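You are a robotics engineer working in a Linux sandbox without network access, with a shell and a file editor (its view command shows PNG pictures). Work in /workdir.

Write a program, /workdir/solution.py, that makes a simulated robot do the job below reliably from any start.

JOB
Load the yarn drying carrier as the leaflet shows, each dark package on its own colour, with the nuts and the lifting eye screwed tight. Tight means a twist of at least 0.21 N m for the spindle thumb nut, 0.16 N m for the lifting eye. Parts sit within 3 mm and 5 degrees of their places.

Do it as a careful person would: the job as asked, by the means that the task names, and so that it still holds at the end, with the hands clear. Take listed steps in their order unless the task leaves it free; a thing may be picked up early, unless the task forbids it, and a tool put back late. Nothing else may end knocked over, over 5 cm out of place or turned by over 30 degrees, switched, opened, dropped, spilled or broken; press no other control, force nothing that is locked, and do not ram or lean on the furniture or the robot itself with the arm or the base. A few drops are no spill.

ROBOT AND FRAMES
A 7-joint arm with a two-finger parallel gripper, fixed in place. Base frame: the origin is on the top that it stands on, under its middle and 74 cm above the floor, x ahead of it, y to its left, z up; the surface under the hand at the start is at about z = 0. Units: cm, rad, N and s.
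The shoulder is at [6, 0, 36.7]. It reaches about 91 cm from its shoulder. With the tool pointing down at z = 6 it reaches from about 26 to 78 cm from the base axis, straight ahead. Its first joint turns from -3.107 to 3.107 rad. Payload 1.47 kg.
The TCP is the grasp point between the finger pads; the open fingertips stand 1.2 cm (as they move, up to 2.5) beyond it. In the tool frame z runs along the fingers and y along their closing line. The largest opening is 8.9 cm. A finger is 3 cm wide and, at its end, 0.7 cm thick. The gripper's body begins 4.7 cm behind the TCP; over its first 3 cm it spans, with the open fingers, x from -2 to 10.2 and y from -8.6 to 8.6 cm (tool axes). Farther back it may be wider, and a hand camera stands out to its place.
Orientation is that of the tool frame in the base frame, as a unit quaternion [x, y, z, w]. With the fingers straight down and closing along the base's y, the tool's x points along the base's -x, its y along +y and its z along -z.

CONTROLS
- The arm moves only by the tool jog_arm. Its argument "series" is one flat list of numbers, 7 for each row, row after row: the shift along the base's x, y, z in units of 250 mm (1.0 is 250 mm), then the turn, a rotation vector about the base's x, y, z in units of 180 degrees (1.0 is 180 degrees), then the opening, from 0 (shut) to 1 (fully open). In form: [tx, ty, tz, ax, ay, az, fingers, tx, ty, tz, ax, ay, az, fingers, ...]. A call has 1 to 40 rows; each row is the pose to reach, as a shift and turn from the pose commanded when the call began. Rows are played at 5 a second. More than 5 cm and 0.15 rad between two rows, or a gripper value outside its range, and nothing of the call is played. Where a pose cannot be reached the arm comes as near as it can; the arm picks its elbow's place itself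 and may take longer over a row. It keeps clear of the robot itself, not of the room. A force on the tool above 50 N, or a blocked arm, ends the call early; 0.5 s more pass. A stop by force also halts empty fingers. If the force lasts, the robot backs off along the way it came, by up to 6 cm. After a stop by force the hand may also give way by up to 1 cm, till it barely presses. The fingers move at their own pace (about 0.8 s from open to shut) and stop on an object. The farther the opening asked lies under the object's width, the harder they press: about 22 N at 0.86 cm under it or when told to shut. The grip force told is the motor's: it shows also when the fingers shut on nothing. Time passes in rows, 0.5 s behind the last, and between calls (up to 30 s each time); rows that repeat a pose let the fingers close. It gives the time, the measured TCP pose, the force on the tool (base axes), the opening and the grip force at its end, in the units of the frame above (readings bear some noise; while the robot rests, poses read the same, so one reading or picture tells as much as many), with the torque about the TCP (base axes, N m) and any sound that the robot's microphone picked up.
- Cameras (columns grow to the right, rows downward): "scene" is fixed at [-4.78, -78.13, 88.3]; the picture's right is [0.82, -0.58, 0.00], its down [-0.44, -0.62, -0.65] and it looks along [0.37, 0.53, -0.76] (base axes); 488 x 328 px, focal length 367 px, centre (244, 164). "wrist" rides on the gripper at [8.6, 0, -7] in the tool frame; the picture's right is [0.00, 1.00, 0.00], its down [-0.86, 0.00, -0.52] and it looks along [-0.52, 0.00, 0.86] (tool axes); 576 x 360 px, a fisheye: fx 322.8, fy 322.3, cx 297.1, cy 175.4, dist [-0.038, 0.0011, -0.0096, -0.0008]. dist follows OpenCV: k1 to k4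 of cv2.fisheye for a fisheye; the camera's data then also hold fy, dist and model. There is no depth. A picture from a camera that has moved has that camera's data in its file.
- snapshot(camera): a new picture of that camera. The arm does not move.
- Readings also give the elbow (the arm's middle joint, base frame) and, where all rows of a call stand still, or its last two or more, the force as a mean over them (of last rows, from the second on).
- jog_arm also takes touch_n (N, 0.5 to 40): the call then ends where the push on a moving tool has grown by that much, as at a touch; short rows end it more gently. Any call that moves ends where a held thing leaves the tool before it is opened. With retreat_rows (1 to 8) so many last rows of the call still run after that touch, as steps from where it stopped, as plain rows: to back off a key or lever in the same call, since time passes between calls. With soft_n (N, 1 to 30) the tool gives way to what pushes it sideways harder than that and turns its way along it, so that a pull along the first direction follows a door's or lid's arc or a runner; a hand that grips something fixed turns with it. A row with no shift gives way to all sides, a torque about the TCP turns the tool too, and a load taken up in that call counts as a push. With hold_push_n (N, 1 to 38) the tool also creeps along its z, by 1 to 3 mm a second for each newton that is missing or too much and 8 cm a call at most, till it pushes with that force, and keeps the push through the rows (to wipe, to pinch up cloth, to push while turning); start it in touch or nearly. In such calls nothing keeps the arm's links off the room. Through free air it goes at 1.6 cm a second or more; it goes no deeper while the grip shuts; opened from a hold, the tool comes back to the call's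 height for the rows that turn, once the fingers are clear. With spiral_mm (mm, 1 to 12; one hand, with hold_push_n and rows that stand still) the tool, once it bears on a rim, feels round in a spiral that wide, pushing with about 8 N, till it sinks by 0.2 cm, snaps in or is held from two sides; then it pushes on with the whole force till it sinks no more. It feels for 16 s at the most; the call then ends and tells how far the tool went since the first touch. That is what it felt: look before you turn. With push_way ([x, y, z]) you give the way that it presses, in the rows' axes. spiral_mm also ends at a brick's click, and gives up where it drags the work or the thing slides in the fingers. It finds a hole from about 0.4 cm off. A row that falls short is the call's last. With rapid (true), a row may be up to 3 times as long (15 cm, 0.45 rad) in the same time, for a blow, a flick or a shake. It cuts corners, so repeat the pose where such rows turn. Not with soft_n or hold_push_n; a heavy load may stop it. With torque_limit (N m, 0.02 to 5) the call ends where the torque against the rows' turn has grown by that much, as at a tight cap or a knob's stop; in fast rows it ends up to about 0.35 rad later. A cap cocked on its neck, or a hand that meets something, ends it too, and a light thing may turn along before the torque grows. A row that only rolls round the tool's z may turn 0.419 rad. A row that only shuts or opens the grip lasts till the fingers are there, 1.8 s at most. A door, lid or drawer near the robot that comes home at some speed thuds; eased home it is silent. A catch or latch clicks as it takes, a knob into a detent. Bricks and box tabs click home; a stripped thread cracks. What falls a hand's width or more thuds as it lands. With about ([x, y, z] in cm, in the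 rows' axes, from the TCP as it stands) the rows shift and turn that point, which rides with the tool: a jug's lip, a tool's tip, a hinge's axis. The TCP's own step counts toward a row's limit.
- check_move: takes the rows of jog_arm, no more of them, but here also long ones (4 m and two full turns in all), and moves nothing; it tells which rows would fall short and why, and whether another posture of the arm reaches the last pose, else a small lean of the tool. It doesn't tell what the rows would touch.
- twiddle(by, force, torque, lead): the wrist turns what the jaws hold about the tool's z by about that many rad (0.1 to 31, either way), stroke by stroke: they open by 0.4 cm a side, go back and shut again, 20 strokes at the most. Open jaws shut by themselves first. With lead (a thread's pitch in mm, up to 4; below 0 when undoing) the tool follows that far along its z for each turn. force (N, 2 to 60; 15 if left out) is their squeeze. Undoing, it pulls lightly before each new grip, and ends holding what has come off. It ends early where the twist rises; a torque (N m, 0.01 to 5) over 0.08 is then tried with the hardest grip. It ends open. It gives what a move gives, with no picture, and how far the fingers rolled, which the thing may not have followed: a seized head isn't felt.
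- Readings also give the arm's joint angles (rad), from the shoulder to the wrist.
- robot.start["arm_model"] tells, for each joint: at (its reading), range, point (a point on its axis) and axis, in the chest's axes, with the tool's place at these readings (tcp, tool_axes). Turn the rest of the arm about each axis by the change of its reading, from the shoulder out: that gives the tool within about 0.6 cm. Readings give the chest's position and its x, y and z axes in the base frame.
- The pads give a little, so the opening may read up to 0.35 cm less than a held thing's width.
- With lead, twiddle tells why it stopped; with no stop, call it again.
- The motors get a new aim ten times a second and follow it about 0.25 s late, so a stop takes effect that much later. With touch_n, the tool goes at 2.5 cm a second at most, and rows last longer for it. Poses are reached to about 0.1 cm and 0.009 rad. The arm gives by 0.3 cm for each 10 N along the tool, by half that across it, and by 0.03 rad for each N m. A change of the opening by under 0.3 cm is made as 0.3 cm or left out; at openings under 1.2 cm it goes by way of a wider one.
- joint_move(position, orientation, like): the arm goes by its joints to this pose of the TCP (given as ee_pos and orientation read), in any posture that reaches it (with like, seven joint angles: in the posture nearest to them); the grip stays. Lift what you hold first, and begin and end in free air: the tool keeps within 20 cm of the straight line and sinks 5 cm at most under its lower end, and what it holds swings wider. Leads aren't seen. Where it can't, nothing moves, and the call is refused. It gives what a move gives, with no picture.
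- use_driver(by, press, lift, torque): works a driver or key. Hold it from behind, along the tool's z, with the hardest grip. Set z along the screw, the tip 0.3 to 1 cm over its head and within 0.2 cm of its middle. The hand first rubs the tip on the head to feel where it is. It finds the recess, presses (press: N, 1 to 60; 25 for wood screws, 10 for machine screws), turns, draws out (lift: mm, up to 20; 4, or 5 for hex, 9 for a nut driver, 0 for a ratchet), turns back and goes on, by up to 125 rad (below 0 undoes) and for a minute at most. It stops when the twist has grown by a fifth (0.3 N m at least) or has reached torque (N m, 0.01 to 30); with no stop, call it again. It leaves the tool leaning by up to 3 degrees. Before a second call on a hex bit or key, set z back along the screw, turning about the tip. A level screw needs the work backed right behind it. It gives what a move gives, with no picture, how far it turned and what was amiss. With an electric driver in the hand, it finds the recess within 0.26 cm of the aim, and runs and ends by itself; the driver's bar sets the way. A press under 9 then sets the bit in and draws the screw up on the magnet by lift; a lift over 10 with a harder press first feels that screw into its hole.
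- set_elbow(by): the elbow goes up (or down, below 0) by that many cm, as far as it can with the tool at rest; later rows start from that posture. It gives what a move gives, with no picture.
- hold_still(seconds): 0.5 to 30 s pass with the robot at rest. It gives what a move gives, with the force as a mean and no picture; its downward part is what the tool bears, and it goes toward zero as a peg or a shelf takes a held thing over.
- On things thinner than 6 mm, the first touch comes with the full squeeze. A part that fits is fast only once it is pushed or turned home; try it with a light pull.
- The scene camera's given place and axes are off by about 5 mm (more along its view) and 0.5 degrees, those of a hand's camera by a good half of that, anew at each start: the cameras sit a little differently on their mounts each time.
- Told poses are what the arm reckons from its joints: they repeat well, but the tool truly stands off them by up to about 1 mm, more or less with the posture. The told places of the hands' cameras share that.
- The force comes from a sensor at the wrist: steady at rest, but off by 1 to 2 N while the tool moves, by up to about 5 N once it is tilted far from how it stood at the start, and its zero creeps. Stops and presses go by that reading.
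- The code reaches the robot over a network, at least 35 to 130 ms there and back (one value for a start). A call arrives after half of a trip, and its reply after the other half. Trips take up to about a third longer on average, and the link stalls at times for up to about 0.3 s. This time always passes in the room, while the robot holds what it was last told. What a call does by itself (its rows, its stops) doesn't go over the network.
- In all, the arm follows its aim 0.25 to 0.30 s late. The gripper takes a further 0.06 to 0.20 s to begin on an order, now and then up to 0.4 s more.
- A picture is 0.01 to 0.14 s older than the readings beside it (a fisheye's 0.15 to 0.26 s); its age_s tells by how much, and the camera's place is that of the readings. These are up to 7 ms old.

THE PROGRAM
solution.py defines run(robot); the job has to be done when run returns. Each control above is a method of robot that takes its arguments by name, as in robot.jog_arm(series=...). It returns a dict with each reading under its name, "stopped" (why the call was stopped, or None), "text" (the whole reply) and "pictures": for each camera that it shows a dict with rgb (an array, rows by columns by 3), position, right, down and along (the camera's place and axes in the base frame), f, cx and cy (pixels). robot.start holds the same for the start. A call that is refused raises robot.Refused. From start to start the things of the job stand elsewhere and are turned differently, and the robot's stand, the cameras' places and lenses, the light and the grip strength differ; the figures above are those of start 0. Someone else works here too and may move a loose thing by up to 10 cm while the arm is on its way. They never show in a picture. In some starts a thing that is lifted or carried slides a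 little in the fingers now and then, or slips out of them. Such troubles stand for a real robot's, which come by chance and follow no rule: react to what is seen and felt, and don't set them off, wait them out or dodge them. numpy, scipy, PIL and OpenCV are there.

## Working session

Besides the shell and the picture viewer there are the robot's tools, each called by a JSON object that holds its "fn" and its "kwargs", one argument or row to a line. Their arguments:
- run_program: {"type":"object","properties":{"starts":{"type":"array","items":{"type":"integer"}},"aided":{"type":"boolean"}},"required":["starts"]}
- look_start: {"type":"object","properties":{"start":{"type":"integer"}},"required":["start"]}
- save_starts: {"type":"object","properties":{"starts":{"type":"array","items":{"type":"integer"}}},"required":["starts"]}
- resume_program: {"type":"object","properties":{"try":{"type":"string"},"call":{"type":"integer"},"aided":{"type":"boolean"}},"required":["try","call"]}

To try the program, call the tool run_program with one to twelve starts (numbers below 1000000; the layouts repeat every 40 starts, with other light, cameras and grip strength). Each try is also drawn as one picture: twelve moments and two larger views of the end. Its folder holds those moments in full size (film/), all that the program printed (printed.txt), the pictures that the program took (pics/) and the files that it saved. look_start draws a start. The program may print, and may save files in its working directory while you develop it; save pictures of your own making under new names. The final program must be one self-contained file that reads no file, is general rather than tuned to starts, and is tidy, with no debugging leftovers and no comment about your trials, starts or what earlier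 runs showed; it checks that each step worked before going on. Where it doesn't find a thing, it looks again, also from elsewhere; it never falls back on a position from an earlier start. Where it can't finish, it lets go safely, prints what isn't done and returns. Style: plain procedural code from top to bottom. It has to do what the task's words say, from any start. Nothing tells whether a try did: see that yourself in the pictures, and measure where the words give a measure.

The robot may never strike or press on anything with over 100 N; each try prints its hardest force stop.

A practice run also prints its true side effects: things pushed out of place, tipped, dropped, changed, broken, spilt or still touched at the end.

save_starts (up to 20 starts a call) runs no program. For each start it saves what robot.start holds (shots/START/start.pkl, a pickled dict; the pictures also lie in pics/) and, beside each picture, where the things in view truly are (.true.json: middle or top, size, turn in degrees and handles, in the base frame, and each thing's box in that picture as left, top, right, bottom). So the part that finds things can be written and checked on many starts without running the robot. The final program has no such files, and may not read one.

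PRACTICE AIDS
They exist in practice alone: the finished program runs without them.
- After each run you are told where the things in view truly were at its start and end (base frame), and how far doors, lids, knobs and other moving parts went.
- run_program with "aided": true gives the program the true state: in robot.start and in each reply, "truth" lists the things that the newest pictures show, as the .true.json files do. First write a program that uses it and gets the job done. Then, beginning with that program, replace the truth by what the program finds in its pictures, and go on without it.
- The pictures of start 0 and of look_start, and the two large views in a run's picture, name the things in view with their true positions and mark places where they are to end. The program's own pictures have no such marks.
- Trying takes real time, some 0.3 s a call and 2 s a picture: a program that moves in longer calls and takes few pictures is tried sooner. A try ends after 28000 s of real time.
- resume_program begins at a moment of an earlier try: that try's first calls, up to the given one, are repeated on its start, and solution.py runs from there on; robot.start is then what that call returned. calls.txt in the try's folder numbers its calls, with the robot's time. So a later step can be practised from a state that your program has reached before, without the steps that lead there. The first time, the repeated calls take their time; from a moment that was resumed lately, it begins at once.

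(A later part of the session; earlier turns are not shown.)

```bash
cd /workdir; wc -l dev/*.py; cat dev/k0.py dev/k1.py
```

```text
    64 dev/base.py
    32 dev/cam.py
    40 dev/ck.py
    75 dev/dbg.py
    19 dev/e1.py
    18 dev/e2.py
    61 dev/e3.py
    59 dev/e4.py
    28 dev/feas.py
    37 dev/ik.py
     7 dev/k0.py
   207 dev/k1.py
   288 dev/k2.py
    64 dev/k2b.py
    96 dev/k3.py
   205 dev/k4.py
   306 dev/k5.py
   129 dev/k6.py
    19 dev/kin.py
    12 dev/mont.py
    27 dev/ov.py
     9 dev/t1.py
    23 dev/t2.py
    31 dev/t3.py
     8 dev/truth.py
    52 dev/vt.py
  1916 total
"""Load the yarn drying carrier. Lengths are in cm and angles in rad, in the base frame."""
import cv2
import numpy as np
from scipy.optimize import least_squares
from scipy.spatial.transform import Rotation

UP = np.array([0.0, 0.0, 1.0])

# ---------------------------------------------------------------- the arm's shape

SHOULDER = np.array([6.0, 0.0, 36.7])
LIMITS = np.array([[-3.054, 3.054], [-2.025, 2.059], [-3.054, 3.054], [-0.052, 3.159],
                   [-3.054, 3.054], [-1.658, 3.107], [-3.054, 3.054]])
# Balls that fill the links: link, x, y, z, radius.
ARM_BALLS = np.array([
    [0, 0, 0, 0, 6.5], [0, 0, 4, 0, 6.0],
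    [1, 0, 8, 0, 5.2], [1, 0, 7.5, 6, 5.2], [1, 0, 4, 11, 5.2], [1, 0, 0, 16, 4.6],
    [2, 0, 0, -7, 4.5], [2, 4, -1.5, -1, 4.8],
    [3, 0, -6.5, 0, 4.5], [3, -4, -6, 4, 4.3], [3, -7.75, -3, 9, 4.2], [3, -7.75, 0, 15, 4.0],
    [4, 0, 0, -14, 3.9], [4, 0, -1.5, -9.5, 3.8], [4, 0, -3, -5, 3.6], [4, 0, -3, 0, 3.8],
    [5, 0, 2, 0, 4.0], [5, -4, 1.5, 0, 4.0], [5, -7.6, 0, 0, 4.2], [5, -7.6, 0, 4.5, 4.0]])
# Balls that fill the gripper's body and the camera, in the tool frame: x, y, z, radius.
HAND_BALLS = np.array([
    [0, 0, -16.5, 4.0], [0, 1.8, -13, 3.7], [0, -1.8, -13, 3.7], [0, 2.2, -10, 3.3], [0, -2.2, -10, 3.3],
    [0, 0, -7.3, 2.7], [0, 2.8, -7.3, 2.7], [0, -2.8, -7.3, 2.7], [-4.4, 0, -10, 2.3],
    [4.2, 0, -12, 1.3], [6.6, 0, -10.2, 1.2], [9.3, 0, -8.1, 1.9]])
STAND_LOW, STAND_HIGH = np.array([-13.5, -13.5, 6.5]), np.array([13.5, 22.0, 9.7])
# Upright posts: x, y, radius, top.
ROBOT_POSTS = np.array([[0, 0, 11.3, 7], [6, 0, 6.2, 34], [6, 0, 7.6, 12], [-10.5, 15.5, 5.5, 150]])


def rz(a):
    c, s, o = np.cos(a), np.sin(a), np.zeros(np.shape(a))
    return np.stack([c, -s, o, s, c, o, o, o, o + 1], -1).reshape(o.shape + (3, 3))


def ry(a):
    c, s, o = np.cos(a), np.sin(a), np.zeros(np.shape(a))
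    return np.stack([c, o, s, o, o + 1, o, -s, o, c], -1).reshape(o.shape + (3, 3))


def wrap(a):
    return (a + np.pi) % (2 * np.pi) - np.pi


def length(v):
    return np.linalg.norm(v, axis=-1)


def unit(v):
    return v / (length(v)[..., None] + 1e-12)


def placed(balls, place, turn):
    return np.column_stack([place + balls[:, :3] @ turn.T, balls[:, 3]])


def pointing_down(yaw, tilt=0.0):
    """Tool axes with the camera toward yaw; a tilt above 0 raises the camera's side."""
    return rz(yaw + np.pi) @ ry(np.pi + tilt)


def finger_reach(width):
    """How far the fingertips stand beyond the TCP at an opening."""
    return np.sqrt(5.5 ** 2 - (width / 2 - 0.95) ** 2) - 3.04


def frames(q):
    """The axes and origins of the seven links, the TCP and the tool's axes at joint angles q."""
    axes = [rz(q[..., 0])]
    for i in range(1, 7):
        axes.append(axes[-1] @ (ry if i % 2 else rz)(q[..., i]))
    upper = SHOULDER + axes[1] @ [0, 0, 29.3]
    elbow = upper + axes[2] @ [5.25, 0, 0]
    wrist = elbow + axes[3] @ [-7.75, 0, 34.25]
    flange = wrist + axes[5] @ [-7.6, 0, 9.7]
    shoulder = np.broadcast_to(SHOULDER, wrist.shape)
    origins = [shoulder, shoulder, upper, elbow, wrist, wrist, flange]
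    return np.stack(axes, -3), np.stack(origins, -2), flange + axes[6] @ [0, 0, 15.0], axes[6] * [-1, -1, 1]


def postures(places, turns, step=0.2):
    """Joint angles for each of the tool poses, over the last joint's range, and the pose that each belongs to."""
    last = np.arange(-2.9, 2.91, step)
    index, q7 = np.repeat(np.arange(len(places)), len(last)), np.tile(last, len(places))
    link6 = (turns[index] * [-1, -1, 1]) @ rz(-q7)
    wrist = places[index] - 15.0 * turns[index, :, 2] - link6 @ [-7.6, 0, 9.7] - SHOULDER
    a, b = np.hypot(5.25, 29.3), np.hypot(7.75, 34.25)
    bend = (length(wrist) ** 2 - a * a - b * b) / (2 * a * b)
    q4 = np.arccos(np.clip(bend, -1, 1)) + np.arctan2(5.25, 29.3) + np.arctan2(7.75, 34.25)
    in4 = [-7.75, 0, 34.25] + np.einsum("nji,j->ni", ry(q4), [5.25, 0, 29.3])
    in6 = np.einsum("nji,nj->ni", link6, wrist)
    lean = in4[:, 2] / np.hypot(in6[:, 0], in6[:, 2])
    found = []
    for side in (1, -1):
        q6 = side * np.arccos(np.clip(lean, -1, 1)) - np.arctan2(in6[:, 0], in6[:, 2])
        in5 = np.einsum("nij,nj->ni", ry(q6), in6)
        q5 = np.arctan2(in4[:, 1], in4[:, 0]) - np.arctan2(in5[:, 1], in5[:, 0])
        link3 = link6 @ ry(-q6) @ rz(-q5) @ ry(-q4)
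        for sign in (1, -1):
            q1 = np.arctan2(sign * link3[:, 1, 2], sign * link3[:, 0, 2])
            q2 = sign * np.arccos(np.clip(link3[:, 2, 2], -1, 1))
            q3 = np.arctan2(sign * link3[:, 2, 1], -sign * link3[:, 2, 0])
            found.append(np.stack([q1, q2, q3, q4, wrap(q5), wrap(q6), q7], 1))
    q = np.concatenate(found)
    good = np.tile((abs(bend) < 0.985) & (abs(lean) < 1), 4) & (joint_room(q) > 0.05)
    return q[good], np.tile(index, 4)[good]


def joint_room(q):
    return np.minimum(q - LIMITS[:, 0], LIMITS[:, 1] - q).min(-1)


def follow(q, places, turns):
    """The postures that jogging leads to from q over a short way: the joints move as little as they can."""
    for _ in range(3):
        axes, origins, tcp, tool = frames(q)
        hinges = np.stack([axes[:, i, :, 2 - i % 2] for i in range(7)], 1)
        jac = np.concatenate([np.cross(hinges, tcp[:, None] - origins) / 100, hinges], 2)
        miss = np.concatenate([(places - tcp) / 100, np.cross(tool, turns, axis=1).sum(2) / 2], 1)
        gram = jac.transpose(0, 2, 1) @ jac + 1e-5 * np.eye(6)
        q = q + (jac @ np.linalg.solve(gram, miss[..., None]))[..., 0]
    return q


def finger_balls(width):
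    tip, half = finger_reach(width), width / 2
    side = [[x, half + 0.3, tip - 0.55, 0.55] for x in (-1.05, 0, 1.05)]
    side += [[x, half + 0.6, tip - z, 0.95] for x in (-0.75, 0.75) for z in (2.0, 3.5)]
    side += [[0, half + 2.4, tip - 5.0, 1.3], [0, half + 3.7, tip - 6.9, 1.4]]
    return np.concatenate([side, np.array(side) * [1, -1, 1, 1]])


def post_gaps(centres, radii, posts):
    """The least gap between balls and upright posts, for each posture."""
    side = np.hypot(centres[..., 0, None] - posts[:, 0], centres[..., 1, None] - posts[:, 1]) - posts[:, 2]
    over = centres[..., 2, None] - posts[:, 3]
    gap = np.hypot(np.maximum(side, 0), np.maximum(over, 0)) + np.minimum(np.maximum(side, over), 0)
    return (gap.min(2) - radii).min(1)


def ball_gaps(centres, radii, one, other):
    return (length(centres[:, one, None] - centres[:, None, other]) - radii[one, None] - radii[other]).min((1, 2))


def clearances(q, width, posts, load=()):
    """For each posture the gap that the robot keeps to itself, and the gap to the table and the posts on it."""
    axes, origins, tcp, tool = frames(q)
    link = ARM_BALLS[:, 0].astype(int)
    hand = np.concatenate([HAND_BALLS, finger_balls(width), np.reshape(load, (-1, 4))])
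    centres = np.concatenate([origins[:, link] + np.einsum("nkij,kj->nki", axes[:, link], ARM_BALLS[:, 1:4]),
                              tcp[:, None] + hand[:, :3] @ tool.transpose(0, 2, 1)], 1)
    radii = np.concatenate([ARM_BALLS[:, 4], hand[:, 3]])
    link = np.concatenate([link, np.full(len(HAND_BALLS), 6), np.full(len(hand) - len(HAND_BALLS), 7)])
    moving = link >= 2
    beside = length(np.maximum(np.maximum(STAND_LOW - centres, centres - STAND_HIGH), 0)) - radii
    own = np.min([beside.min(1), post_gaps(centres[:, moving], radii[moving], ROBOT_POSTS),
                  post_gaps(centres[:, link == 1], radii[link == 1], ROBOT_POSTS[-1:]),
                  ball_gaps(centres, radii, link >= 4, link <= 1),
                  ball_gaps(centres, radii, link >= 6, (link == 2) | (link == 3))], 0)
    floor = (centres[..., 2] - radii)[:, link < 7].min(1) - 1.3
    return own, np.minimum(floor, post_gaps(centres[:, moving], radii[moving], posts))


def strain(q, width, posts, load=()):
    """A cost for each posture: 0 with room on all sides, over 100 where it is not to be used."""
    own, room = clearances(q, width, posts, load)
    joints = joint_room(q)
    cost = np.maximum(2.5 - own, 0) + 1.5 * np.maximum(2.0 - room, 0) + 6 * np.maximum(0.3 - joints, 0)
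    return cost + 100 * ((own < 0.4) | (room < 0.15) | (joints < 0.06))


def sweep(q, places, turns, width, posts, load=()):
    """Jog each posture through rows of poses; gives the last postures and the worst cost on the way."""
    worst = np.zeros(len(q))
    for place, turn in zip(places, turns):
        moved = follow(q, place, turn)
        jerk = abs(moved - q).max(1)
        worst = np.maximum(worst, strain(moved, width, posts, load) + 100 * (jerk > 0.6) + 5 * np.maximum(jerk - 0.3, 0))
        q = moved
    return q, worst


def gate(places, height):
    """Where the way to a place leaves the travelling height: above it, but within easy reach."""
    out = places[..., :2] - SHOULDER[:2]
    spot = SHOULDER[:2] + unit(out) * np.clip(length(out), 25, 58)[..., None]
    return np.concatenate([spot, np.full(spot.shape[:-1] + (1,), float(height))], -1)


def approaches(now, places, turns, costs, width, posts, load=(), rise=8.0, back=0.0, height=34.0):
    """Ways to one of the tool poses from a gate, the best first. Each passes a pose over it, from where the hand looks."""
    q, index = postures(places, turns)
    if not len(q):
        return []
    habit = costs[index] + 0.25 * abs(q - now).max(1) + 0.25 * abs(q[:, 2]) + 0.25 * abs(q[:, 4]) + 2 * (abs(q[:, 4]) > 1.3)
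    likely = np.argsort(habit)[:6000]
    q, index, habit = q[likely], index[likely], habit[likely]
    final = strain(q, width, posts)
    order = np.argsort(habit + final)
    order = order[final[order] < 100]
    order = np.concatenate([order[:60], order[60::max(1, len(order) // 120)]])
    if not len(order):
        return []
    q, index, habit, final = q[order], index[order], habit[order], final[order]
    over = places[index] + rise * UP - back * unit(turns[index, :, 0] * [1, 1, 0])
    top = gate(over, max(height, over[:, 2].max()))
    way = [places[index] + s * (over - places[index]) for s in np.linspace(0, 1, int(rise / 3) + 2)[1:]]
    way += [over + s * (top - over) for s in np.linspace(0, 1, int(length(top - over).max() / 3.5) + 2)[1:]]
    high, worst = sweep(q, way, [turns[index]] * len(way), width, posts, load)
    flipped = (high[:, 5] < 0.15) | (abs(high[:, 4]) > 1.6)
    cost = habit + (final + worst) / 2 + 4 * flipped
    return [dict(place=places[index[i]], turn=turns[index[i]], over=over[i], gate=top[i], q=q[i], high=high[i],
                 cost=cost[i], index=index[i]) for i in np.argsort(cost) if worst[i] < 100]
```

```bash
cd /workdir; cat dev/k2.py
```

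```text
# ---------------------------------------------------------------- seeing

CAMERA = {"mount": np.zeros(6), "white": np.full(3, 180.0)}  # both are measured on the first pictures
# Colours: least and greatest hue in degrees, saturation, and brightness against the table's.
COLOURS = {"red": (345, 371, 0.45, 1, 0.2, 9), "pink": (305, 348, 0.17, 0.55, 0.3, 9), "orange": (12, 36, 0.45, 1, 0.3, 9),
           "yellow": (38, 64, 0.45, 1, 0.3, 9), "brass": (20, 60, 0.25, 1, 0.25, 9), "green": (105, 162, 0.35, 1, 0.15, 9),
           "blue": (216, 250, 0.52, 1, 0.15, 9), "white": (0, 360, 0, 0.16, 0.4, 9), "steel": (0, 360, 0, 0.27, 0.3, 9),
           "dark": (0, 360, 0, 0.4, 0, 0.68), "tray": (190, 222, 0.17, 0.5, 0.4, 9),
           "green ring": (105, 162, 0.13, 1, 0.15, 9), "blue ring": (216, 255, 0.13, 1, 0.15, 9),
           "red ring": (340, 375, 0.13, 1, 0.2, 9), "table": (0, 360, 0, 0.12, 0.8, 1.3)}


def camera(pic, mount=None):
    mount = CAMERA["mount"] if mount is None else mount
    axes = np.array([pic["right"], pic["down"], pic["along"]])
    return pic["position"] + mount[:3] @ axes, cv2.Rodrigues(mount[3:])[0] @ axes


def bent(pic, angle):
    return 1 + sum(k * angle ** (2 * i + 2) for i, k in enumerate(pic["dist"]))


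def project(pic, points, mount=None):
    eye, axes = camera(pic, mount)
    v = (points - eye) @ axes.T
    off = np.hypot(v[..., 0], v[..., 1]) + 1e-9
    angle = np.minimum(np.arctan2(off, v[..., 2]), 1.35)
    return v[..., :2] * (angle * bent(pic, angle) / off)[..., None] * [pic["f"], pic["fy"]] + [pic["cx"], pic["cy"]]


def rays(pic, pixels):
    flat = (pixels - np.array([pic["cx"], pic["cy"]])) / [pic["f"], pic["fy"]]
    angle = length(flat)
    for _ in range(8):
        angle = length(flat) / bent(pic, angle)
    return np.concatenate([unit(flat) * np.sin(angle)[..., None], np.cos(angle)[..., None]], -1) @ camera(pic)[1]


def sample(pic, pixels):
    """Colours at a table of pixels, with the table top as white."""
    u, v = np.moveaxis(pixels.astype(np.float32), -1, 0)
    colours = cv2.remap(pic["rgb"].astype(np.float32), u, v, cv2.INTER_LINEAR, borderMode=cv2.BORDER_REPLICATE)
    return colours / CAMERA["white"].astype(np.float32)


def table_colour(pics):
    pixels = np.concatenate([pic["rgb"][::4, ::4].reshape(-1, 3) for pic in pics]).astype(float)
    bright = pixels.mean(1) > np.percentile(pixels.mean(1), 55)
    return np.median(pixels[bright & (np.ptp(pixels, axis=1) < 0.25 * pixels.max(1))], 0)


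def coloured(colours, name):
    hue, sat, bright = np.moveaxis(cv2.cvtColor(colours, cv2.COLOR_RGB2HSV), -1, 0)
    h0, h1, s0, s1, b0, b1 = COLOURS[name]
    return ((hue - h0) % 360 <= h1 - h0) & (sat >= s0) & (sat <= s1) & (bright >= b0) & (bright <= b1)


def in_sight(pic, points):
    """Which points lie in the picture and not behind the fingers or the balls listed as hiding things."""
    pixels, eye = project(pic, points), camera(pic)[0]
    inside = ((pixels > 3) & (pixels < np.array(pic["rgb"].shape[1::-1]) - 4)).all(-1)
    balls = pic["hiders"]
    way, far = unit(points - eye), length(points - eye)
    along = way @ (balls[:, :3] - eye).T
    behind = (length(balls[:, :3] - eye) ** 2 - along ** 2 < balls[:, 3] ** 2) & (along < far[..., None])
    return inside & ~behind.any(-1)


def masked(pic, balls):
    return dict(pic, hiders=np.concatenate([pic["hiders"], np.reshape(balls, (-1, 4))]))


def around(centre, radius, count=32):
    angle = np.arange(count) * 2 * np.pi / count
    return centre + radius * np.stack([np.cos(angle), np.sin(angle), 0 * angle], -1)


def share(pic, points, name):
    """The share of the visible points that have a colour."""
    seen = in_sight(pic, points)
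    return (coloured(sample(pic, project(pic, points)[None]), name)[0] & seen).sum() / max(seen.sum(), len(seen) / 2)


def busy(pic, points):
    """How much of an edge lies at each of a table of points, from 0 to 1."""
    smooth = cv2.GaussianBlur(np.sqrt(pic["rgb"] / CAMERA["white"] + 0.05).astype(np.float32), (0, 0), 0.9)
    slope = length(np.concatenate([cv2.Sobel(smooth, -1, *d) for d in ((1, 0), (0, 1))], 2))
    u, v = np.moveaxis(project(pic, points).astype(np.float32), -1, 0)
    return np.clip(cv2.remap(slope, u, v, cv2.INTER_LINEAR) / 0.15 - 0.5, 0, 1)


def plan_view(pic, centre, half, step):
    """The picture as a map of the level plane through centre, and the place of each of its pixels."""
    ticks = np.arange(-half, half, step)
    grid = centre + np.stack([*np.meshgrid(ticks, ticks), np.zeros((len(ticks),) * 2)], -1)
    return sample(pic, project(pic, grid)), grid


def circles(pic, z, radii):
    """Places on the level z round which edges of all these radii run, the clearest first."""
    eye, axes = camera(pic)
    depth = eye[2] - z
    step = np.clip(depth / 330, 0.06, 0.13)
    view, grid = plan_view(pic, eye + axes[2] * depth / -axes[2, 2], min(1.3 * depth, 50), step)
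    view = cv2.GaussianBlur(view, (0, 0), 0.8)
    gx, gy = cv2.Sobel(view, -1, 1, 0) / 8, cv2.Sobel(view, -1, 0, 1) / 8
    power = (gx * gx + gy * gy).sum(2) + 0.0004
    field = (gx * gx - gy * gy).sum(2) / power, 2 * (gx * gy).sum(2) / power
    ticks = np.arange(-int(max(radii) / step) - 3, int(max(radii) / step) + 4)
    x, y = np.meshgrid(ticks, ticks)
    bands = [np.exp(-(np.hypot(x, y) - r / step) ** 2 / 2) for r in radii]
    band, angle = sum(b / b.sum() for b in bands) / len(radii), 2 * np.arctan2(y, x)
    score = sum(cv2.filter2D(f, -1, (band * wave(angle)).astype(np.float32)) for f, wave in zip(field, (np.cos, np.sin)))
    peak = (score > 0.36) & (score >= cv2.dilate(score, np.ones((15, 15))))
    return [(grid[peak][i], score[peak][i]) for i in np.argsort(-score[peak])[:40]]


def rim(radius, z, side=0, tube=0.0, count=40):
    """Edge rows for a circle: point, tangent, outward direction, rounding, and the side that shows it (0: both)."""
    out = around(np.zeros(3), 1.0, count)
    return np.column_stack([radius * out + z * UP, np.cross(UP, out), out, np.full(count, tube), np.full(count, side)])


def flanks(radius, low, high, count):
    """Edge rows for the two outlines of a cylinder."""
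    return np.array([[0, 0, z, *UP, 0, 0, 0, s * radius, 0] for z in np.linspace(low, high, count) for s in (1, -1)])


def edge_points(pic, model, place, turn):
    """Where a part's edges lie as seen in a picture, their tangents, and which of them face the camera."""
    points, tangent, out = (model[:, i:i + 3] @ turn.swapaxes(-1, -2) for i in (0, 3, 6))
    way = place + points - camera(pic)[0]
    across = unit(np.cross(tangent, way))
    across *= np.where((across * out).sum(-1) < 0, -1, 1)[..., None]
    return place + points + across * model[:, 9:10], tangent, model[:, 10] * (way * out).sum(-1) <= 0


def edge_share(pic, model, places, turns, gap=1.0):
    """For each of many poses of a part, how much of its outline lies on edges in the picture."""
    points, tangent, facing = edge_points(pic, model, places[..., None, :], turns)
    pixels, seen = project(pic, points), facing & in_sight(pic, points)
    normal = gap * unit(project(pic, points + 0.05 * tangent) - pixels)[..., ::-1] * [-1, 1]
    step = length(np.sqrt(sample(pic, pixels + normal) + 0.05) - np.sqrt(sample(pic, pixels - normal) + 0.05))
    return (step / (step + 0.06) * seen).sum(1) / np.maximum(seen.sum(1), len(model) / 3)


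def match_edges(pic, model, place, turn, window):
    """Search across each predicted edge; gives the rows seen, the edges' pixels, normals and strengths."""
    points, tangent, facing = edge_points(pic, model, place, turn)
    rows = np.flatnonzero(facing & in_sight(pic, points))
    if len(rows) < 4:
        return rows[:0], np.zeros((0, 2)), np.zeros((0, 2)), np.zeros(0)
    pixels = project(pic, points[rows])
    along = unit(project(pic, points[rows] + 0.05 * tangent[rows]) - pixels)
    normal = along[:, ::-1] * [-1, 1]
    steps = np.arange(-2 * window - 2, 2 * window + 2.01, 0.5)
    line = pixels[:, None] + steps[:, None] * normal[:, None]
    colours = np.sqrt(sum(sample(pic, line + s * along[:, None]) for s in (-1, 0, 1)) / 3 + 0.05)
    slope = length(cv2.GaussianBlur(colours[:, 2:] - colours[:, :-2], (5, 1), 1.0))
    ridge = (slope[:, 1:-1] >= slope[:, :-2]) & (slope[:, 1:-1] >= slope[:, 2:])
    best = np.argmax(ridge * slope[:, 1:-1] * np.exp(-(steps[2:-2] / window) ** 2 / 2), 1) + 1
    before, top, after = (slope[np.arange(len(rows)), best + k] for k in (-1, 0, 1))
    shift = steps[best + 1] + np.clip(0.25 * (after - before) / (2 * top - before - after + 1e-9), -0.5, 0.5)
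    return rows, pixels + shift[:, None] * normal, normal, np.clip(top / 0.05, 0, 1)


def fit(pics, model, place, turn, give, windows=(3, 2, 1.2)):
    """Lay a part's edges on the pictures. give: how far it may be off along the base's axes and about its own.

    Gives the place, the axes, and the share of the edges in sight that were found where they belong."""
    give = np.maximum(give, 1e-4)

    def pose(x):
        return place + x[:3] * give[:3], turn @ cv2.Rodrigues(x[3:] * give[3:])[0]

    def misses(x):
        return np.concatenate([((project(pic, edge_points(pic, model[rows], *pose(x))[0]) - pixels) * normal).sum(1)
                               for pic, (rows, pixels, normal, _) in zip(pics, matches)])

    x = np.zeros(6)
    for window in windows:
        matches = [match_edges(pic, model, *pose(x), window) for pic in pics]
        strength = np.concatenate([m[3] for m in matches])
        if len(strength) < 12:
            return place, turn, 0.0
        for _ in range(4):
            miss = misses(x)
            jac = np.stack([(misses(x + d) - miss) / 1e-3 for d in 1e-3 * np.eye(6)], 1)
            weight = strength / (1 + (2 * miss / window) ** 2) ** 2
            x = x - np.linalg.solve(jac.T * weight @ jac + np.eye(6), jac.T * weight @ miss + x)
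    return *pose(x), (strength * np.exp(-misses(x) ** 2 / 2)).mean()


def shifted(model, by):
    return model + np.concatenate([by, np.zeros(8)])


# The lifting eye, about the middle of its ring: z runs up the rod, y through the ring.
RING_Z = 17.85  # over the rod's foot
RING = np.array([[np.sin(a), 0, np.cos(a)] for a in np.linspace(-2.5, 2.5, 22)])
RING_EDGES = np.concatenate([np.column_stack([1.61 * RING, np.cross([0, 1, 0], RING), RING, np.full(22, tube), np.zeros(22)])
                             for tube in (0.48, -0.48)] + [rim(0.78, -2.85, 1, count=16)])
ROD_EDGES = np.concatenate([flanks(0.56, -13, -4, 4), flanks(0.86, -17.2, -15, 3), rim(0.9, -14.35, 1, count=24),
                            rim(0.6, -14.25, 1, count=16), rim(0.87, -RING_Z, 1, count=24)])
# Each kind of part, about its foot: its size, its middle, the edges that it shows, and the radii of those on its top.
SHAPES = {
    "package": dict(height=5.8, radius=2.85, middle=2.9, tops=[1.6], edges=np.concatenate([
        rim(1.65, 5.85, -1), rim(1.6, 5.48, 1), rim(0.83, 5.7, count=24), rim(2.3, 5.08, -1, 0.5), rim(2.28, 0.85, 1, 0.5),
        flanks(2.85, 1.5, 4.5, 8)])),
    "spacer": dict(height=1.2, radius=2.43, middle=0.6, tops=[2.4, 0.9], edges=np.concatenate([
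        rim(2.33, 1.25, -1), rim(0.87, 1.1, count=30), rim(2.41, 0.22, 1)])),
    "plate": dict(height=1.2, radius=2.62, middle=0.6, tops=[2.55, 1.35, 0.8], edges=np.concatenate([
        rim(2.25, 0.74, -1, 0.3), rim(1.4, 1.3, count=30), rim(0.88, 1.27, count=30), rim(2.3, 0.26, 1, 0.3)])),
    "nut": dict(height=1.7, radius=1.55, middle=0.85, tops=[0.65], edges=np.concatenate([rim(0.59, 1.85), rim(0.42, 1.8, count=24)])),
    "seat": dict(height=0.0, radius=3.4, middle=0.0, tops=[3.4, 2.0], edges=np.concatenate([rim(3.4, 0), rim(2.0, 0, count=30)])),
    "eye": dict(height=RING_Z + 2.1, radius=2.1, middle=RING_Z, tops=[], edges=shifted(RING_EDGES, RING_Z * UP))}
DISC_Z, SEAT_Z = 2.7, 3.0  # the carrier's top with the rings on it, and the bosses that bear the packages
DARK, PALE = ("green", "blue", "red"), ("yellow", "white", "pink")  # by spindle, counter-clockwise from above


def recognise(pic, kind, top):
    """The name of the part whose top is centred there, if the colours round it suit the kind."""
    if kind == "package":
        shares = {name: share(pic, around(top - 0.4 * UP, 2.25), name) for name in DARK + PALE}
        name = max(shares, key=shares.get)
        return name if shares[name] > 0.55 and share(pic, around(top, 1.3), "dark") > 0.6 else None
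    if kind == "seat":
        shares = {name: share(pic, around(top, 2.7), name + " ring") for name in DARK}
        name = max(shares, key=shares.get)
        return name if shares[name] > 0.55 and share(pic, around(top, 3.9), name + " ring") < 0.4 else None
    bands = {"spacer": [(1.3, "orange"), (2.0, "orange")], "plate": [(1.1, "steel"), (2.0, "steel")],
             "nut": [(0.5, "brass"), (1.05, "dark")]}[kind]
    return kind if min(share(pic, around(top, radius), name) for radius, name in bands) > 0.5 else None


def sightings(pic, kind, floor):
    """The upright parts of one kind that stand at about that height in a picture."""
    shape, found = SHAPES[kind], []
    for top, score in circles(pic, floor + shape["height"], shape["tops"]):
        name = recognise(pic, kind, top)
        if name:
            place, _, quality = fit([pic], shape["edges"], top - shape["height"] * UP, np.eye(3), [1, 1, 0.3, 0, 0, 0])
            if quality > 0.6:
                found.append(dict(kind=kind, name=name, place=place, merit=score * (quality - 0.5), pic=pic,
                                  pixel=project(pic, place + shape["height"] * UP)))
    return found


def grouped(found):
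    """The sightings of each part put together, the best seen part first."""
    groups = []
    for one in sorted(found, key=lambda s: -s["merit"]):
        same = [g for g in groups if (g[0]["kind"], g[0]["name"]) == (one["kind"], one["name"])
                and length(g[0]["place"] - one["place"]) < 2.4]
        if same:
            same[0].append(one)
        else:
            groups.append([one])
    return sorted(groups, key=lambda g: -sum(s["merit"] for s in g))


def calibrate(groups):
    """Find how the camera sits on its mount, so that the sightings of each part agree."""
    groups = [g for g in groups if len(g) > 1 and sum(s["merit"] for s in g) > 0.3]
    tops = np.array([g[0]["place"] + SHAPES[g[0]["kind"]]["height"] * UP for g in groups]).reshape(-1, 3)
    seat = np.array([g[0]["kind"] == "seat" for g in groups], bool)
    levels = np.array([SHAPES[g[0]["kind"]]["height"] for g in groups]) + np.where(seat, DISC_Z, 0.4)
    spread = np.array([0.3] * 3 + [0.006] * 3)

    def misses(x):
        points = x[6:].reshape(-1, 3)
        off = [project(s["pic"], p, x[:6] * spread) - s["pixel"] for g, p in zip(groups, points) for s in g]
        return np.concatenate([np.ravel(off) / 0.5, x[:6] / 2, (points[:, 2] - levels) / np.where(seat, 0.05, 0.4)])

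    first = np.concatenate([CAMERA["mount"] / spread, tops.ravel()])
    CAMERA["mount"] = least_squares(misses, first, loss="soft_l1", max_nfev=25).x[:6] * spread


def locate(group):
    """The place of a part that its sightings agree on."""
    height = SHAPES[group[0]["kind"]]["height"]
    lhs, rhs = np.diag([0, 0, 0.03]), 0.03 * (group[0]["place"][2] + height) * UP
    for one in group:
        eye, ray = camera(one["pic"])[0], rays(one["pic"], one["pixel"])
        across = (np.eye(3) - np.outer(ray, ray)) * one["merit"] * (60 / length(one["place"] - eye)) ** 2
        lhs, rhs = lhs + across, rhs + across @ eye
    return np.linalg.solve(lhs, rhs) - height * UP
```

```bash
cd /workdir; cat dev/k2b.py dev/k3.py
```

```text
def blobs(pic, name, least, most):
    """Rays to the patches of one colour, and the angle that each spans."""
    mask = coloured(pic["rgb"].astype(np.float32) / CAMERA["white"].astype(np.float32), name)
    _, _, stats, middles = cv2.connectedComponentsWithStats(mask.astype(np.uint8))
    keep = (stats[:, 4] > least) & (stats[:, 4] < most)
    return rays(pic, middles[keep]), stats[keep, 2:4].max(1) / pic["f"]


def crossings(pics, name, small, large):
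    """Points above the table where patches of that colour and size are seen from two sides, the best agreed first."""
    lines = [(camera(pic)[0], ray, span) for pic in pics for ray, span in zip(*blobs(pic, name, 25, 20000))]
    points = []
    for i, (a, u, span) in enumerate(lines):
        for b, v, other_span in lines[:i]:
            if length(a - b) > 4 and u @ v < 0.99:
                s, t = np.linalg.lstsq(np.column_stack([u, -v]), b - a, rcond=None)[0]
                if length(a + s * u - b - t * v) < 0.9 and all(small < w < large for w in (s * span, t * other_span)):
                    points.append((a + s * u + b + t * v) / 2)
    points, found = np.array([p for p in points if 0 < p[2] < 23]).reshape(-1, 3), []
    while len(points) and len(found) < 8:
        near = length(points[:, None] - points) < 1.5
        best = near[np.argmax(near.sum(1))]
        found.append(np.median(points[best], 0))
        points = points[~best]
    return found


def fit_eye(pics, place, turn, give, floor):
    """Lay the eye on the pictures: first its ring, then the way that its rod points, then all of it."""
    place, turn, _ = fit(pics, RING_EDGES, place, turn, give, (6, 4, 3, 2))
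    steps = [np.linspace(-1.5 * g, 1.5 * g, 2 * int(g / 0.007) + 1) for g in give[3:5]]
    swings = np.stack([*np.meshgrid(*steps), np.zeros((len(steps[1]), len(steps[0])))], -1).reshape(-1, 3)
    turns = turn @ Rotation.from_rotvec(swings).as_matrix()
    score = sum(edge_share(pic, ROD_EDGES, place, turns) for pic in pics) - (place[2] - RING_Z * turns[:, 2, 2] < floor)
    return fit(pics, np.concatenate([RING_EDGES, ROD_EDGES]), place, turns[np.argmax(score)], give, (2, 1.5, 1.2))


def eye_in(pics):
    """The lifting eye, standing, leaning or lying, or None."""
    yellow = np.concatenate([1.61 * RING, [[x, 0, -2.5] for x in (-0.4, 0, 0.4)] * 2])
    bare = np.concatenate([2.8 * RING[::2], [[0, 0, 0]] * 4, [[0, 0, -4.4]] * 2])
    headings, rolls = (g.ravel() for g in np.meshgrid(np.arange(36) * np.pi / 18, np.arange(12) * np.pi / 12))
    rings = []
    for point in crossings(pics, "yellow", 3.0, 8.0):
        lean = 0.0 if point[2] > 16.3 else np.arccos((point[2] - 1.4) / 16.5)
        turns = rz(headings) @ ry(lean) @ rz(rolls)
        places = point + 0.4 * turns[:, :, 2]
        seen = sorted((pic for pic in pics if in_sight(pic, point[None])[0]), key=lambda pic: length(pic["position"] - point))[:5]
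        score = sum(sign * coloured(sample(pic, project(pic, places[:, None] + spots @ turns.transpose(0, 2, 1))), "yellow").mean(1)
                    for pic in seen for sign, spots in ((1, yellow), (-1, bare))) / max(len(seen), 1)
        give = [1, 1, 1] + [0.15 if lean else 0.02] * 2 + [0.3]
        for i in np.argsort(-score)[:4] if seen else []:
            if score[i] > 0.25:
                place, turn, quality = fit(seen, RING_EDGES, places[i], turns[i], give, (6, 4, 3, 2, 1.2))
                rings.append((quality + score[i], place, turn, seen, give))
    if not rings:
        return None
    _, place, turn, seen, give = max(rings, key=lambda ring: ring[0])
    place, turn, quality = fit_eye(seen, place, turn, give, 0.6 if turn[2, 2] < 0.5 else -0.6)
    if quality < 0.42 or place[2] < 0:
        return None
    return dict(kind="eye", name="eye", place=place - RING_Z * turn[:, 2], turn=turn, pics=seen)

# ---------------------------------------------------------------- moving

NOW = {}  # the latest readings, the opening last asked for, and the correction of the hand camera


def note(reply):
    NOW.update(place=np.array(reply["ee_pos"]), turn=Rotation.from_quat(reply["orientation"]).as_matrix(),
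               q=np.array(reply["joint angles"]), width=reply["width"], force=np.array(reply["wrist_force"]))
    return reply


def rows_through(stops, width, stride):
    """Rows that lead from the present pose through the stops, each a place and the tool's axes."""
    rows, place, turn = [], NOW["place"], NOW["turn"]
    for next_place, next_turn in stops:
        swing = Rotation.from_matrix(next_turn @ turn.T).as_rotvec()
        count = int(max(length(next_place - place) / stride, length(swing) / 0.13)) + 1
        for s in np.arange(1, count + 1) / count:
            turned = Rotation.from_rotvec(s * swing) * Rotation.from_matrix(turn @ NOW["turn"].T)
            rows += [*(place + s * (next_place - place) - NOW["place"]) / 25, *turned.as_rotvec() / np.pi, width / 8.9]
        place, turn = next_place, next_turn
    return [float(x) for x in rows]


def in_reach(robot, stops):
    return "fall short" not in robot.check_move(series=rows_through(stops, NOW["opening"], 4.0))["text"]


def jog(robot, stops, width=None, stride=4.0, **options):
    """Move through the stops; tells whether the last one was reached without a stop."""
    NOW["opening"] = NOW["opening"] if width is None else min(width, 8.9)
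    reply = note(robot.jog_arm(series=rows_through(stops, NOW["opening"], stride), **options))
    return not reply["stopped"] and length(NOW["place"] - stops[-1][0]) < 0.5


def set_fingers(robot, width):
    NOW["opening"] = min(width, 8.9)
    note(robot.jog_arm(series=[0.0] * 6 + [float(NOW["opening"] / 8.9)]))


def line_costs(starts, goals, posts, load):
    """The worst cost on straight joint-space lines; a tool that sinks or swings wide is ruled out too."""
    s = np.linspace(0, 1, 17)[1:-1, None, None]
    q = starts + s * (goals - starts)
    a, b, tcp = frames(starts)[2], frames(goals)[2], frames(q)[2]
    astray = (tcp[..., 2] < np.minimum(a[:, 2], b[:, 2]) - 4) | (length(tcp - a - s * (b - a)) > 19)
    return (strain(q.reshape(-1, 7), NOW["width"], posts, load).reshape(astray.shape) + 100 * astray).max(0)


def swing_to(robot, q, splits=2):
    """Go to a posture by the joints; a move that is refused is tried in halves."""
    _, _, place, turn = frames(q)
    try:
        reply = note(robot.joint_move(position=place.tolist(), like=q.tolist(),
                                      orientation=Rotation.from_matrix(turn).as_quat().tolist()))
    except robot.Refused:
        return splits > 0 and swing_to(robot, (NOW["q"] + q) / 2, splits - 1) and swing_to(robot, q, splits - 1)
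    return not reply["stopped"] and length(NOW["place"] - place) < 1.0


def travel(robot, goal, posts, load=()):
    """Go by the joints to a posture at travelling height, straight or by way of a posture in between."""
    if line_costs(NOW["q"][None], goal[None], posts, load)[0] < 100 and swing_to(robot, goal):
        return True
    spread = np.random.default_rng(0).normal(size=(150, 7)) * [0.5, 0.35, 0.5, 0.4, 0.5, 0.4, 0.5]
    vias = (NOW["q"] + goal) / 2 + [0, 0, 0, -0.3, 0, 0, 0] + spread
    low = min(NOW["place"][2], frames(goal)[2][2])
    vias = vias[(strain(vias, NOW["width"], posts, load) < 1) & (frames(vias)[2][:, 2] > low)]
    if not len(vias):
        return False
    here, there = np.tile(NOW["q"], (len(vias), 1)), np.tile(goal, (len(vias), 1))
    cost = line_costs(here, vias, posts, load) + line_costs(vias, there, posts, load)
    cost += abs(vias - here).max(1) + abs(vias - there).max(1)
    return any(swing_to(robot, vias[i]) and swing_to(robot, goal) for i in np.argsort(cost)[:3] if cost[i] < 100)


def snap(robot):
    """A picture from the hand at rest, with the balls that hide things in it."""
    note(robot.hold_still(seconds=0.5))
    pic = robot.snapshot(camera="wrist")["pictures"]["wrist"]
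    pic = dict(pic, **{key: np.array(pic[key], float) for key in ("position", "right", "down", "along")})
    return dict(pic, hiders=placed(finger_balls(NOW["width"]) + [0, 0, 0, 0.2], NOW["place"], NOW["turn"]))


def view(robot, target, side, posts):
    """Bring the hand camera high over a spot of the table, looking straight down; side picks the way round."""
    out = np.subtract(target[:2], SHOULDER[:2])
    yaws = np.arctan2(out[1], out[0]) + side * np.array([1.2, 1.5, 0.9, 2.0, 0.4])
    turns = pointing_down(yaws, 0.545)
    spots = [*(SHOULDER[:2] + unit(out) * np.clip(length(out), 30, 62)), 45] - rz(yaws) @ [6, 0, 0]
    q, index = postures(spots - turns @ [8.6, 0, -7], turns, 0.1)
    if not len(q):
        return False
    cost = strain(q, NOW["width"], posts) + 0.5 * index + 0.2 * abs(q - NOW["q"]).max(1) + 0.5 * abs(q[:, 2])
    return any(travel(robot, q[i], posts) for i in np.argsort(cost)[:12:4] if cost[i] < 100)
```

```bash
cd /workdir; cat dev/k4.py
```

```text
# ---------------------------------------------------------------- what is on the table

# The leaflet's steps in their order: the spindle (3 is the centre stud), and the part's kind and name.
STEPS = [(index, kind, names[index] if names else kind)
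         for kind, names in (("package", DARK), ("spacer", ()), ("package", PALE), ("plate", ()), ("nut", ()))
         for index in range(3)] + [(3, "eye", "eye")]
SPINDLES, TIPS = np.vstack([around(np.zeros(3), 6.5, 3), np.zeros(3)]), (18.3, 18.3, 18.3, 4.0)
YAWS = np.arange(24) * np.pi / 12
PARTS = []  # the loose parts: kind, name, the place of the foot, axes, and the pictures that show them best
SPOTS = []  # free places to put something down
CARRIER = {}  # its place and axes
STACKS = ([], [], [], [])  # the kinds of the parts on each spindle, from below


def spindle(index, z=0.0):
    return CARRIER["place"] + CARRIER["turn"] @ SPINDLES[index] + z * UP


def stack_top(kinds):
    return SEAT_Z + sum(SHAPES[kind]["height"] for kind in kinds)


def middle(part):
    return part["place"] + SHAPES[part["kind"]]["middle"] * part["turn"][:, 2]


def standing(part):
    return part["turn"][2, 2] > 0.5


def balls_of(part):
    if part["kind"] == "eye":
        balls = [[*p, 0.6] for p in 1.61 * RING[::3]] + [[0, 0, z, 1.0] for z in np.linspace(-16.75, -2.75, 8)]
        return placed(np.array(balls), middle(part), part["turn"])
    return np.array([[*middle(part), SHAPES[part["kind"]]["radius"]]])


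def posts_of(part):
    if part["kind"] == "eye":
        return [[x, y, r + 0.4, z + r] for x, y, z, r in balls_of(part)]
    shape, upright = SHAPES[part["kind"]], abs(part["turn"][2, 2])
    lean, (x, y, z) = np.sqrt(max(1 - upright ** 2, 0)), middle(part)
    return [[x, y, np.hypot(shape["radius"], lean * shape["height"] / 2), z + upright * shape["height"] / 2 + lean * shape["radius"]]]


def obstacles(but_part=None, but_spindle=None):
    """All that stands on the table, as upright posts."""
    posts = [[*SHOULDER[:2], 1, 1]] + [post for part in PARTS if part is not but_part for post in posts_of(part)]
    if CARRIER:
        posts.append([*CARRIER["place"][:2], 10.5, SEAT_Z])
        for i in set(range(3)) - {but_spindle}:
            posts += [[*spindle(i)[:2], 2.85, stack_top(STACKS[i][:4])], [*spindle(i)[:2], 1.55 if "nut" in STACKS[i] else 0.75, TIPS[i] + 0.4]]
        if STACKS[3] and but_spindle != 3:
            posts.append([*spindle(3)[:2], 2.1, stack_top(STACKS[3]) + 0.6])
    return np.array(posts)


def stack_balls():
    return [[*spindle(i, z), 2.7] for i in range(3) if STACKS[i] for z in np.arange(4.5, stack_top(STACKS[i][:4]) - 1.4, 1.35)]


def spindle_edges(index):
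    """The edges at the top of a spindle and of what is on it, about the spindle's axis."""
    kinds = STACKS[index]
    edges = [shifted(SHAPES[kinds[-1]]["edges"], stack_top(kinds[:-1]) * UP) if kinds else rim(2.0, DISC_Z)]
    if len(kinds) < 3:
        edges.append(flanks(0.75, stack_top(kinds) + 1, 16.0, 12))
    edges.append(flanks(0.4, 17.3, 18.1, 4) if len(kinds) < 5 else shifted(SHAPES["plate"]["edges"], stack_top(kinds[:3]) * UP)[:40])
    return np.concatenate(edges)


def fit_carrier(pics, place, turn):
    edges = [rim(10.5, DISC_Z, -1, count=60)]
    edges += [shifted(np.concatenate([rim(3.4, DISC_Z, count=60), spindle_edges(i)]), SPINDLES[i]) for i in range(3)]
    return fit(pics, np.concatenate(edges), place, turn, [1, 1, 0, 0, 0, 0.1], (5, 3, 2, 1.2))


def table_grid(step, z):
    ticks = np.arange(-90, 100, step)
    return np.stack([*np.meshgrid(ticks, ticks), np.full((len(ticks),) * 2, z)], -1)


def well_seen(pic, grid):
    cells = length(grid - camera(pic)[0]) < 56
    cells[cells] = in_sight(pic, grid[cells])
    return cells


def find_carrier(pics):
    """Look for three coloured rings that lie as the carrier's do; tells whether they were found."""
    grid, guesses = table_grid(0.5, DISC_Z), []
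    hits, views = np.zeros((3,) + grid.shape[:2], np.float32), np.full(grid.shape[:2], 0.5, np.float32)
    for pic in pics:
        colours, seen = sample(pic, project(pic, grid)), well_seen(pic, grid)
        hits += [coloured(colours, name + " ring") & seen for name in DARK]
        views += seen
    reach = np.hypot(*np.meshgrid(*[np.arange(-10, 11) / 2] * 2))
    band, margin = (reach > 2.1) & (reach < 3.3), reach > 4.2
    rings = [cv2.filter2D(h / views, -1, band / band.sum() - margin / margin.sum() / 2) for h in hits]
    for yaw in np.arange(48) * np.pi / 24:
        steps = np.round(SPINDLES @ rz(yaw).T * 2).astype(int)
        score = np.min([np.roll(ring, (-dy, -dx), (0, 1)) for ring, (dx, dy, _) in zip(rings, steps)], 0)
        guesses.append((score.max(), grid.reshape(-1, 3)[score.argmax()] * [1, 1, 0], rz(yaw)))
    fits = [fit_carrier(pics, place, turn) for _, place, turn in sorted(guesses, key=lambda g: -g[0])[:3]]
    place, turn, quality = max(fits, key=lambda f: f[2])
    if quality > 0.4:
        CARRIER.update(place=place, turn=turn)
    return quality > 0.4


def plain(pic, points):
    """Which of a table of points show bare table or tray."""
    colours = sample(pic, project(pic, points))
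    return (busy(pic, points) < 0.3) & (coloured(colours, "tray") | coloured(colours, "table"))


def free_spots(pics):
    """Bare places within easy reach, clear of the carrier but not far from it, the best first."""
    grid = table_grid(0.3, 0.25)
    seen = [well_seen(pic, grid) for pic in pics]
    bare = sum(plain(pic, grid) & cells for pic, cells in zip(pics, seen))
    room = 0.3 * cv2.distanceTransform((bare > 0.6 * sum(seen) + 0.5).astype(np.uint8), cv2.DIST_L2, 5)
    apart, out = length(grid - CARRIER["place"]), length((grid - SHOULDER)[..., :2])
    merit = (20 + np.minimum(room, 5.5) - 0.08 * abs(out - 46) - 0.12 * apart) * (room > 3.6) * (apart > 22) * (out > 28) * (out < 66)
    spots = []
    while len(spots) < 6 and merit.max() > 0:
        spots.append(grid.reshape(-1, 3)[merit.argmax()])
        merit[length(grid - spots[-1]) < 9] = 0
    return spots


def missing():
    """The names of the parts that are still to be loaded but have not been seen."""
    names = [name for _, _, name in STEPS[sum(map(len, STACKS)):]]
    for part in PARTS:
        if part["name"] in names:
            names.remove(part["name"])
    return names


def list_parts(pics, groups):
    PARTS.clear()
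    for group in groups:
        kind, name = group[0]["kind"], group[0]["name"]
        if kind != "seat" and name in missing() and sum(one["merit"] for one in group) > 0.17:
            place = locate(group)
            floor = 0.5 * (share(group[0]["pic"], around(place, SHAPES[kind]["radius"] + 1.2), "tray") > 0.4)
            if abs(place[2] - floor) < 0.35:
                place[2] = floor
            steepest = min(group, key=lambda one: length((camera(one["pic"])[0] - place)[:2]) - 20 * one["merit"])
            PARTS.append(dict(kind=kind, name=name, place=place, turn=np.eye(3), pics=[steepest["pic"]]))
    eye = eye_in(pics)
    if eye:
        PARTS.append(eye)


def ring_of_views(radius, first, last, count):
    """Spots round the robot, out with the hand one way round and back with it the other way."""
    angles = np.linspace(first, last, count)
    return [(SHOULDER + rz(a) @ [radius, 0, 0], side) for side, some in ((-1, angles[::2]), (1, angles[::-2])) for a in some]


def pictures_from(robot, views):
    return [snap(robot) for target, side in views if view(robot, target, side, obstacles())]


def survey(robot):
    """Look the table over from above and list what is on it; looks from more places as long as something is missing."""
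    pics, found, carrier_seen = [], [], False
    for views in (ring_of_views(45, -1.4, 1.2, 8), None, ring_of_views(62, -1.5, 1.4, 8), ring_of_views(30, -1.8, 1.8, 6)):
        if views is None:
            heaps = [[middle(p) for p in PARTS if (p["kind"] in ("package", "eye")) == large] for large in (False, True)]
            views = [(np.mean(heap, 0), side) for heap in heaps if heap for side in (1, -1)]
        elif carrier_seen and not missing():
            break
        fresh = pictures_from(robot, views)
        if not fresh:
            continue
        if not pics and not any(STACKS):
            CAMERA["white"] = table_colour(fresh)
        pics += fresh
        carrier_seen = carrier_seen or (any(STACKS) and find_carrier(pics))
        found += [one for pic in fresh for kind in SHAPES if kind != "eye"
                  for one in sightings(masked(pic, stack_balls()), kind, DISC_Z if kind == "seat" else 0.4)]
        if not any(STACKS):
            calibrate(grouped(found))
            carrier_seen = find_carrier(pics)
        list_parts(pics, grouped(found))
    if carrier_seen:
        SPOTS[:] = free_spots(pics)
    return carrier_seen


def inspect_eye(robot, eye):
    """Look at the eye from four sides and place it anew; tells whether it is still about."""
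    centre = middle(eye) if standing(eye) else eye["place"] + 7 * eye["turn"][:, 2]
    offsets = around(np.zeros(3), 9 if standing(eye) else 13, 4) @ rz(np.arctan2(eye["turn"][1, 2], eye["turn"][0, 2])).T
    pics = pictures_from(robot, [(centre + offset, side) for offset, side in zip(offsets, (1, 1, -1, -1))])
    seen = eye_in(pics)
    if seen:
        eye.update(seen)
        SPOTS[:] = (free_spots(pics)[:3] + SPOTS)[:6]
    return seen is not None
```

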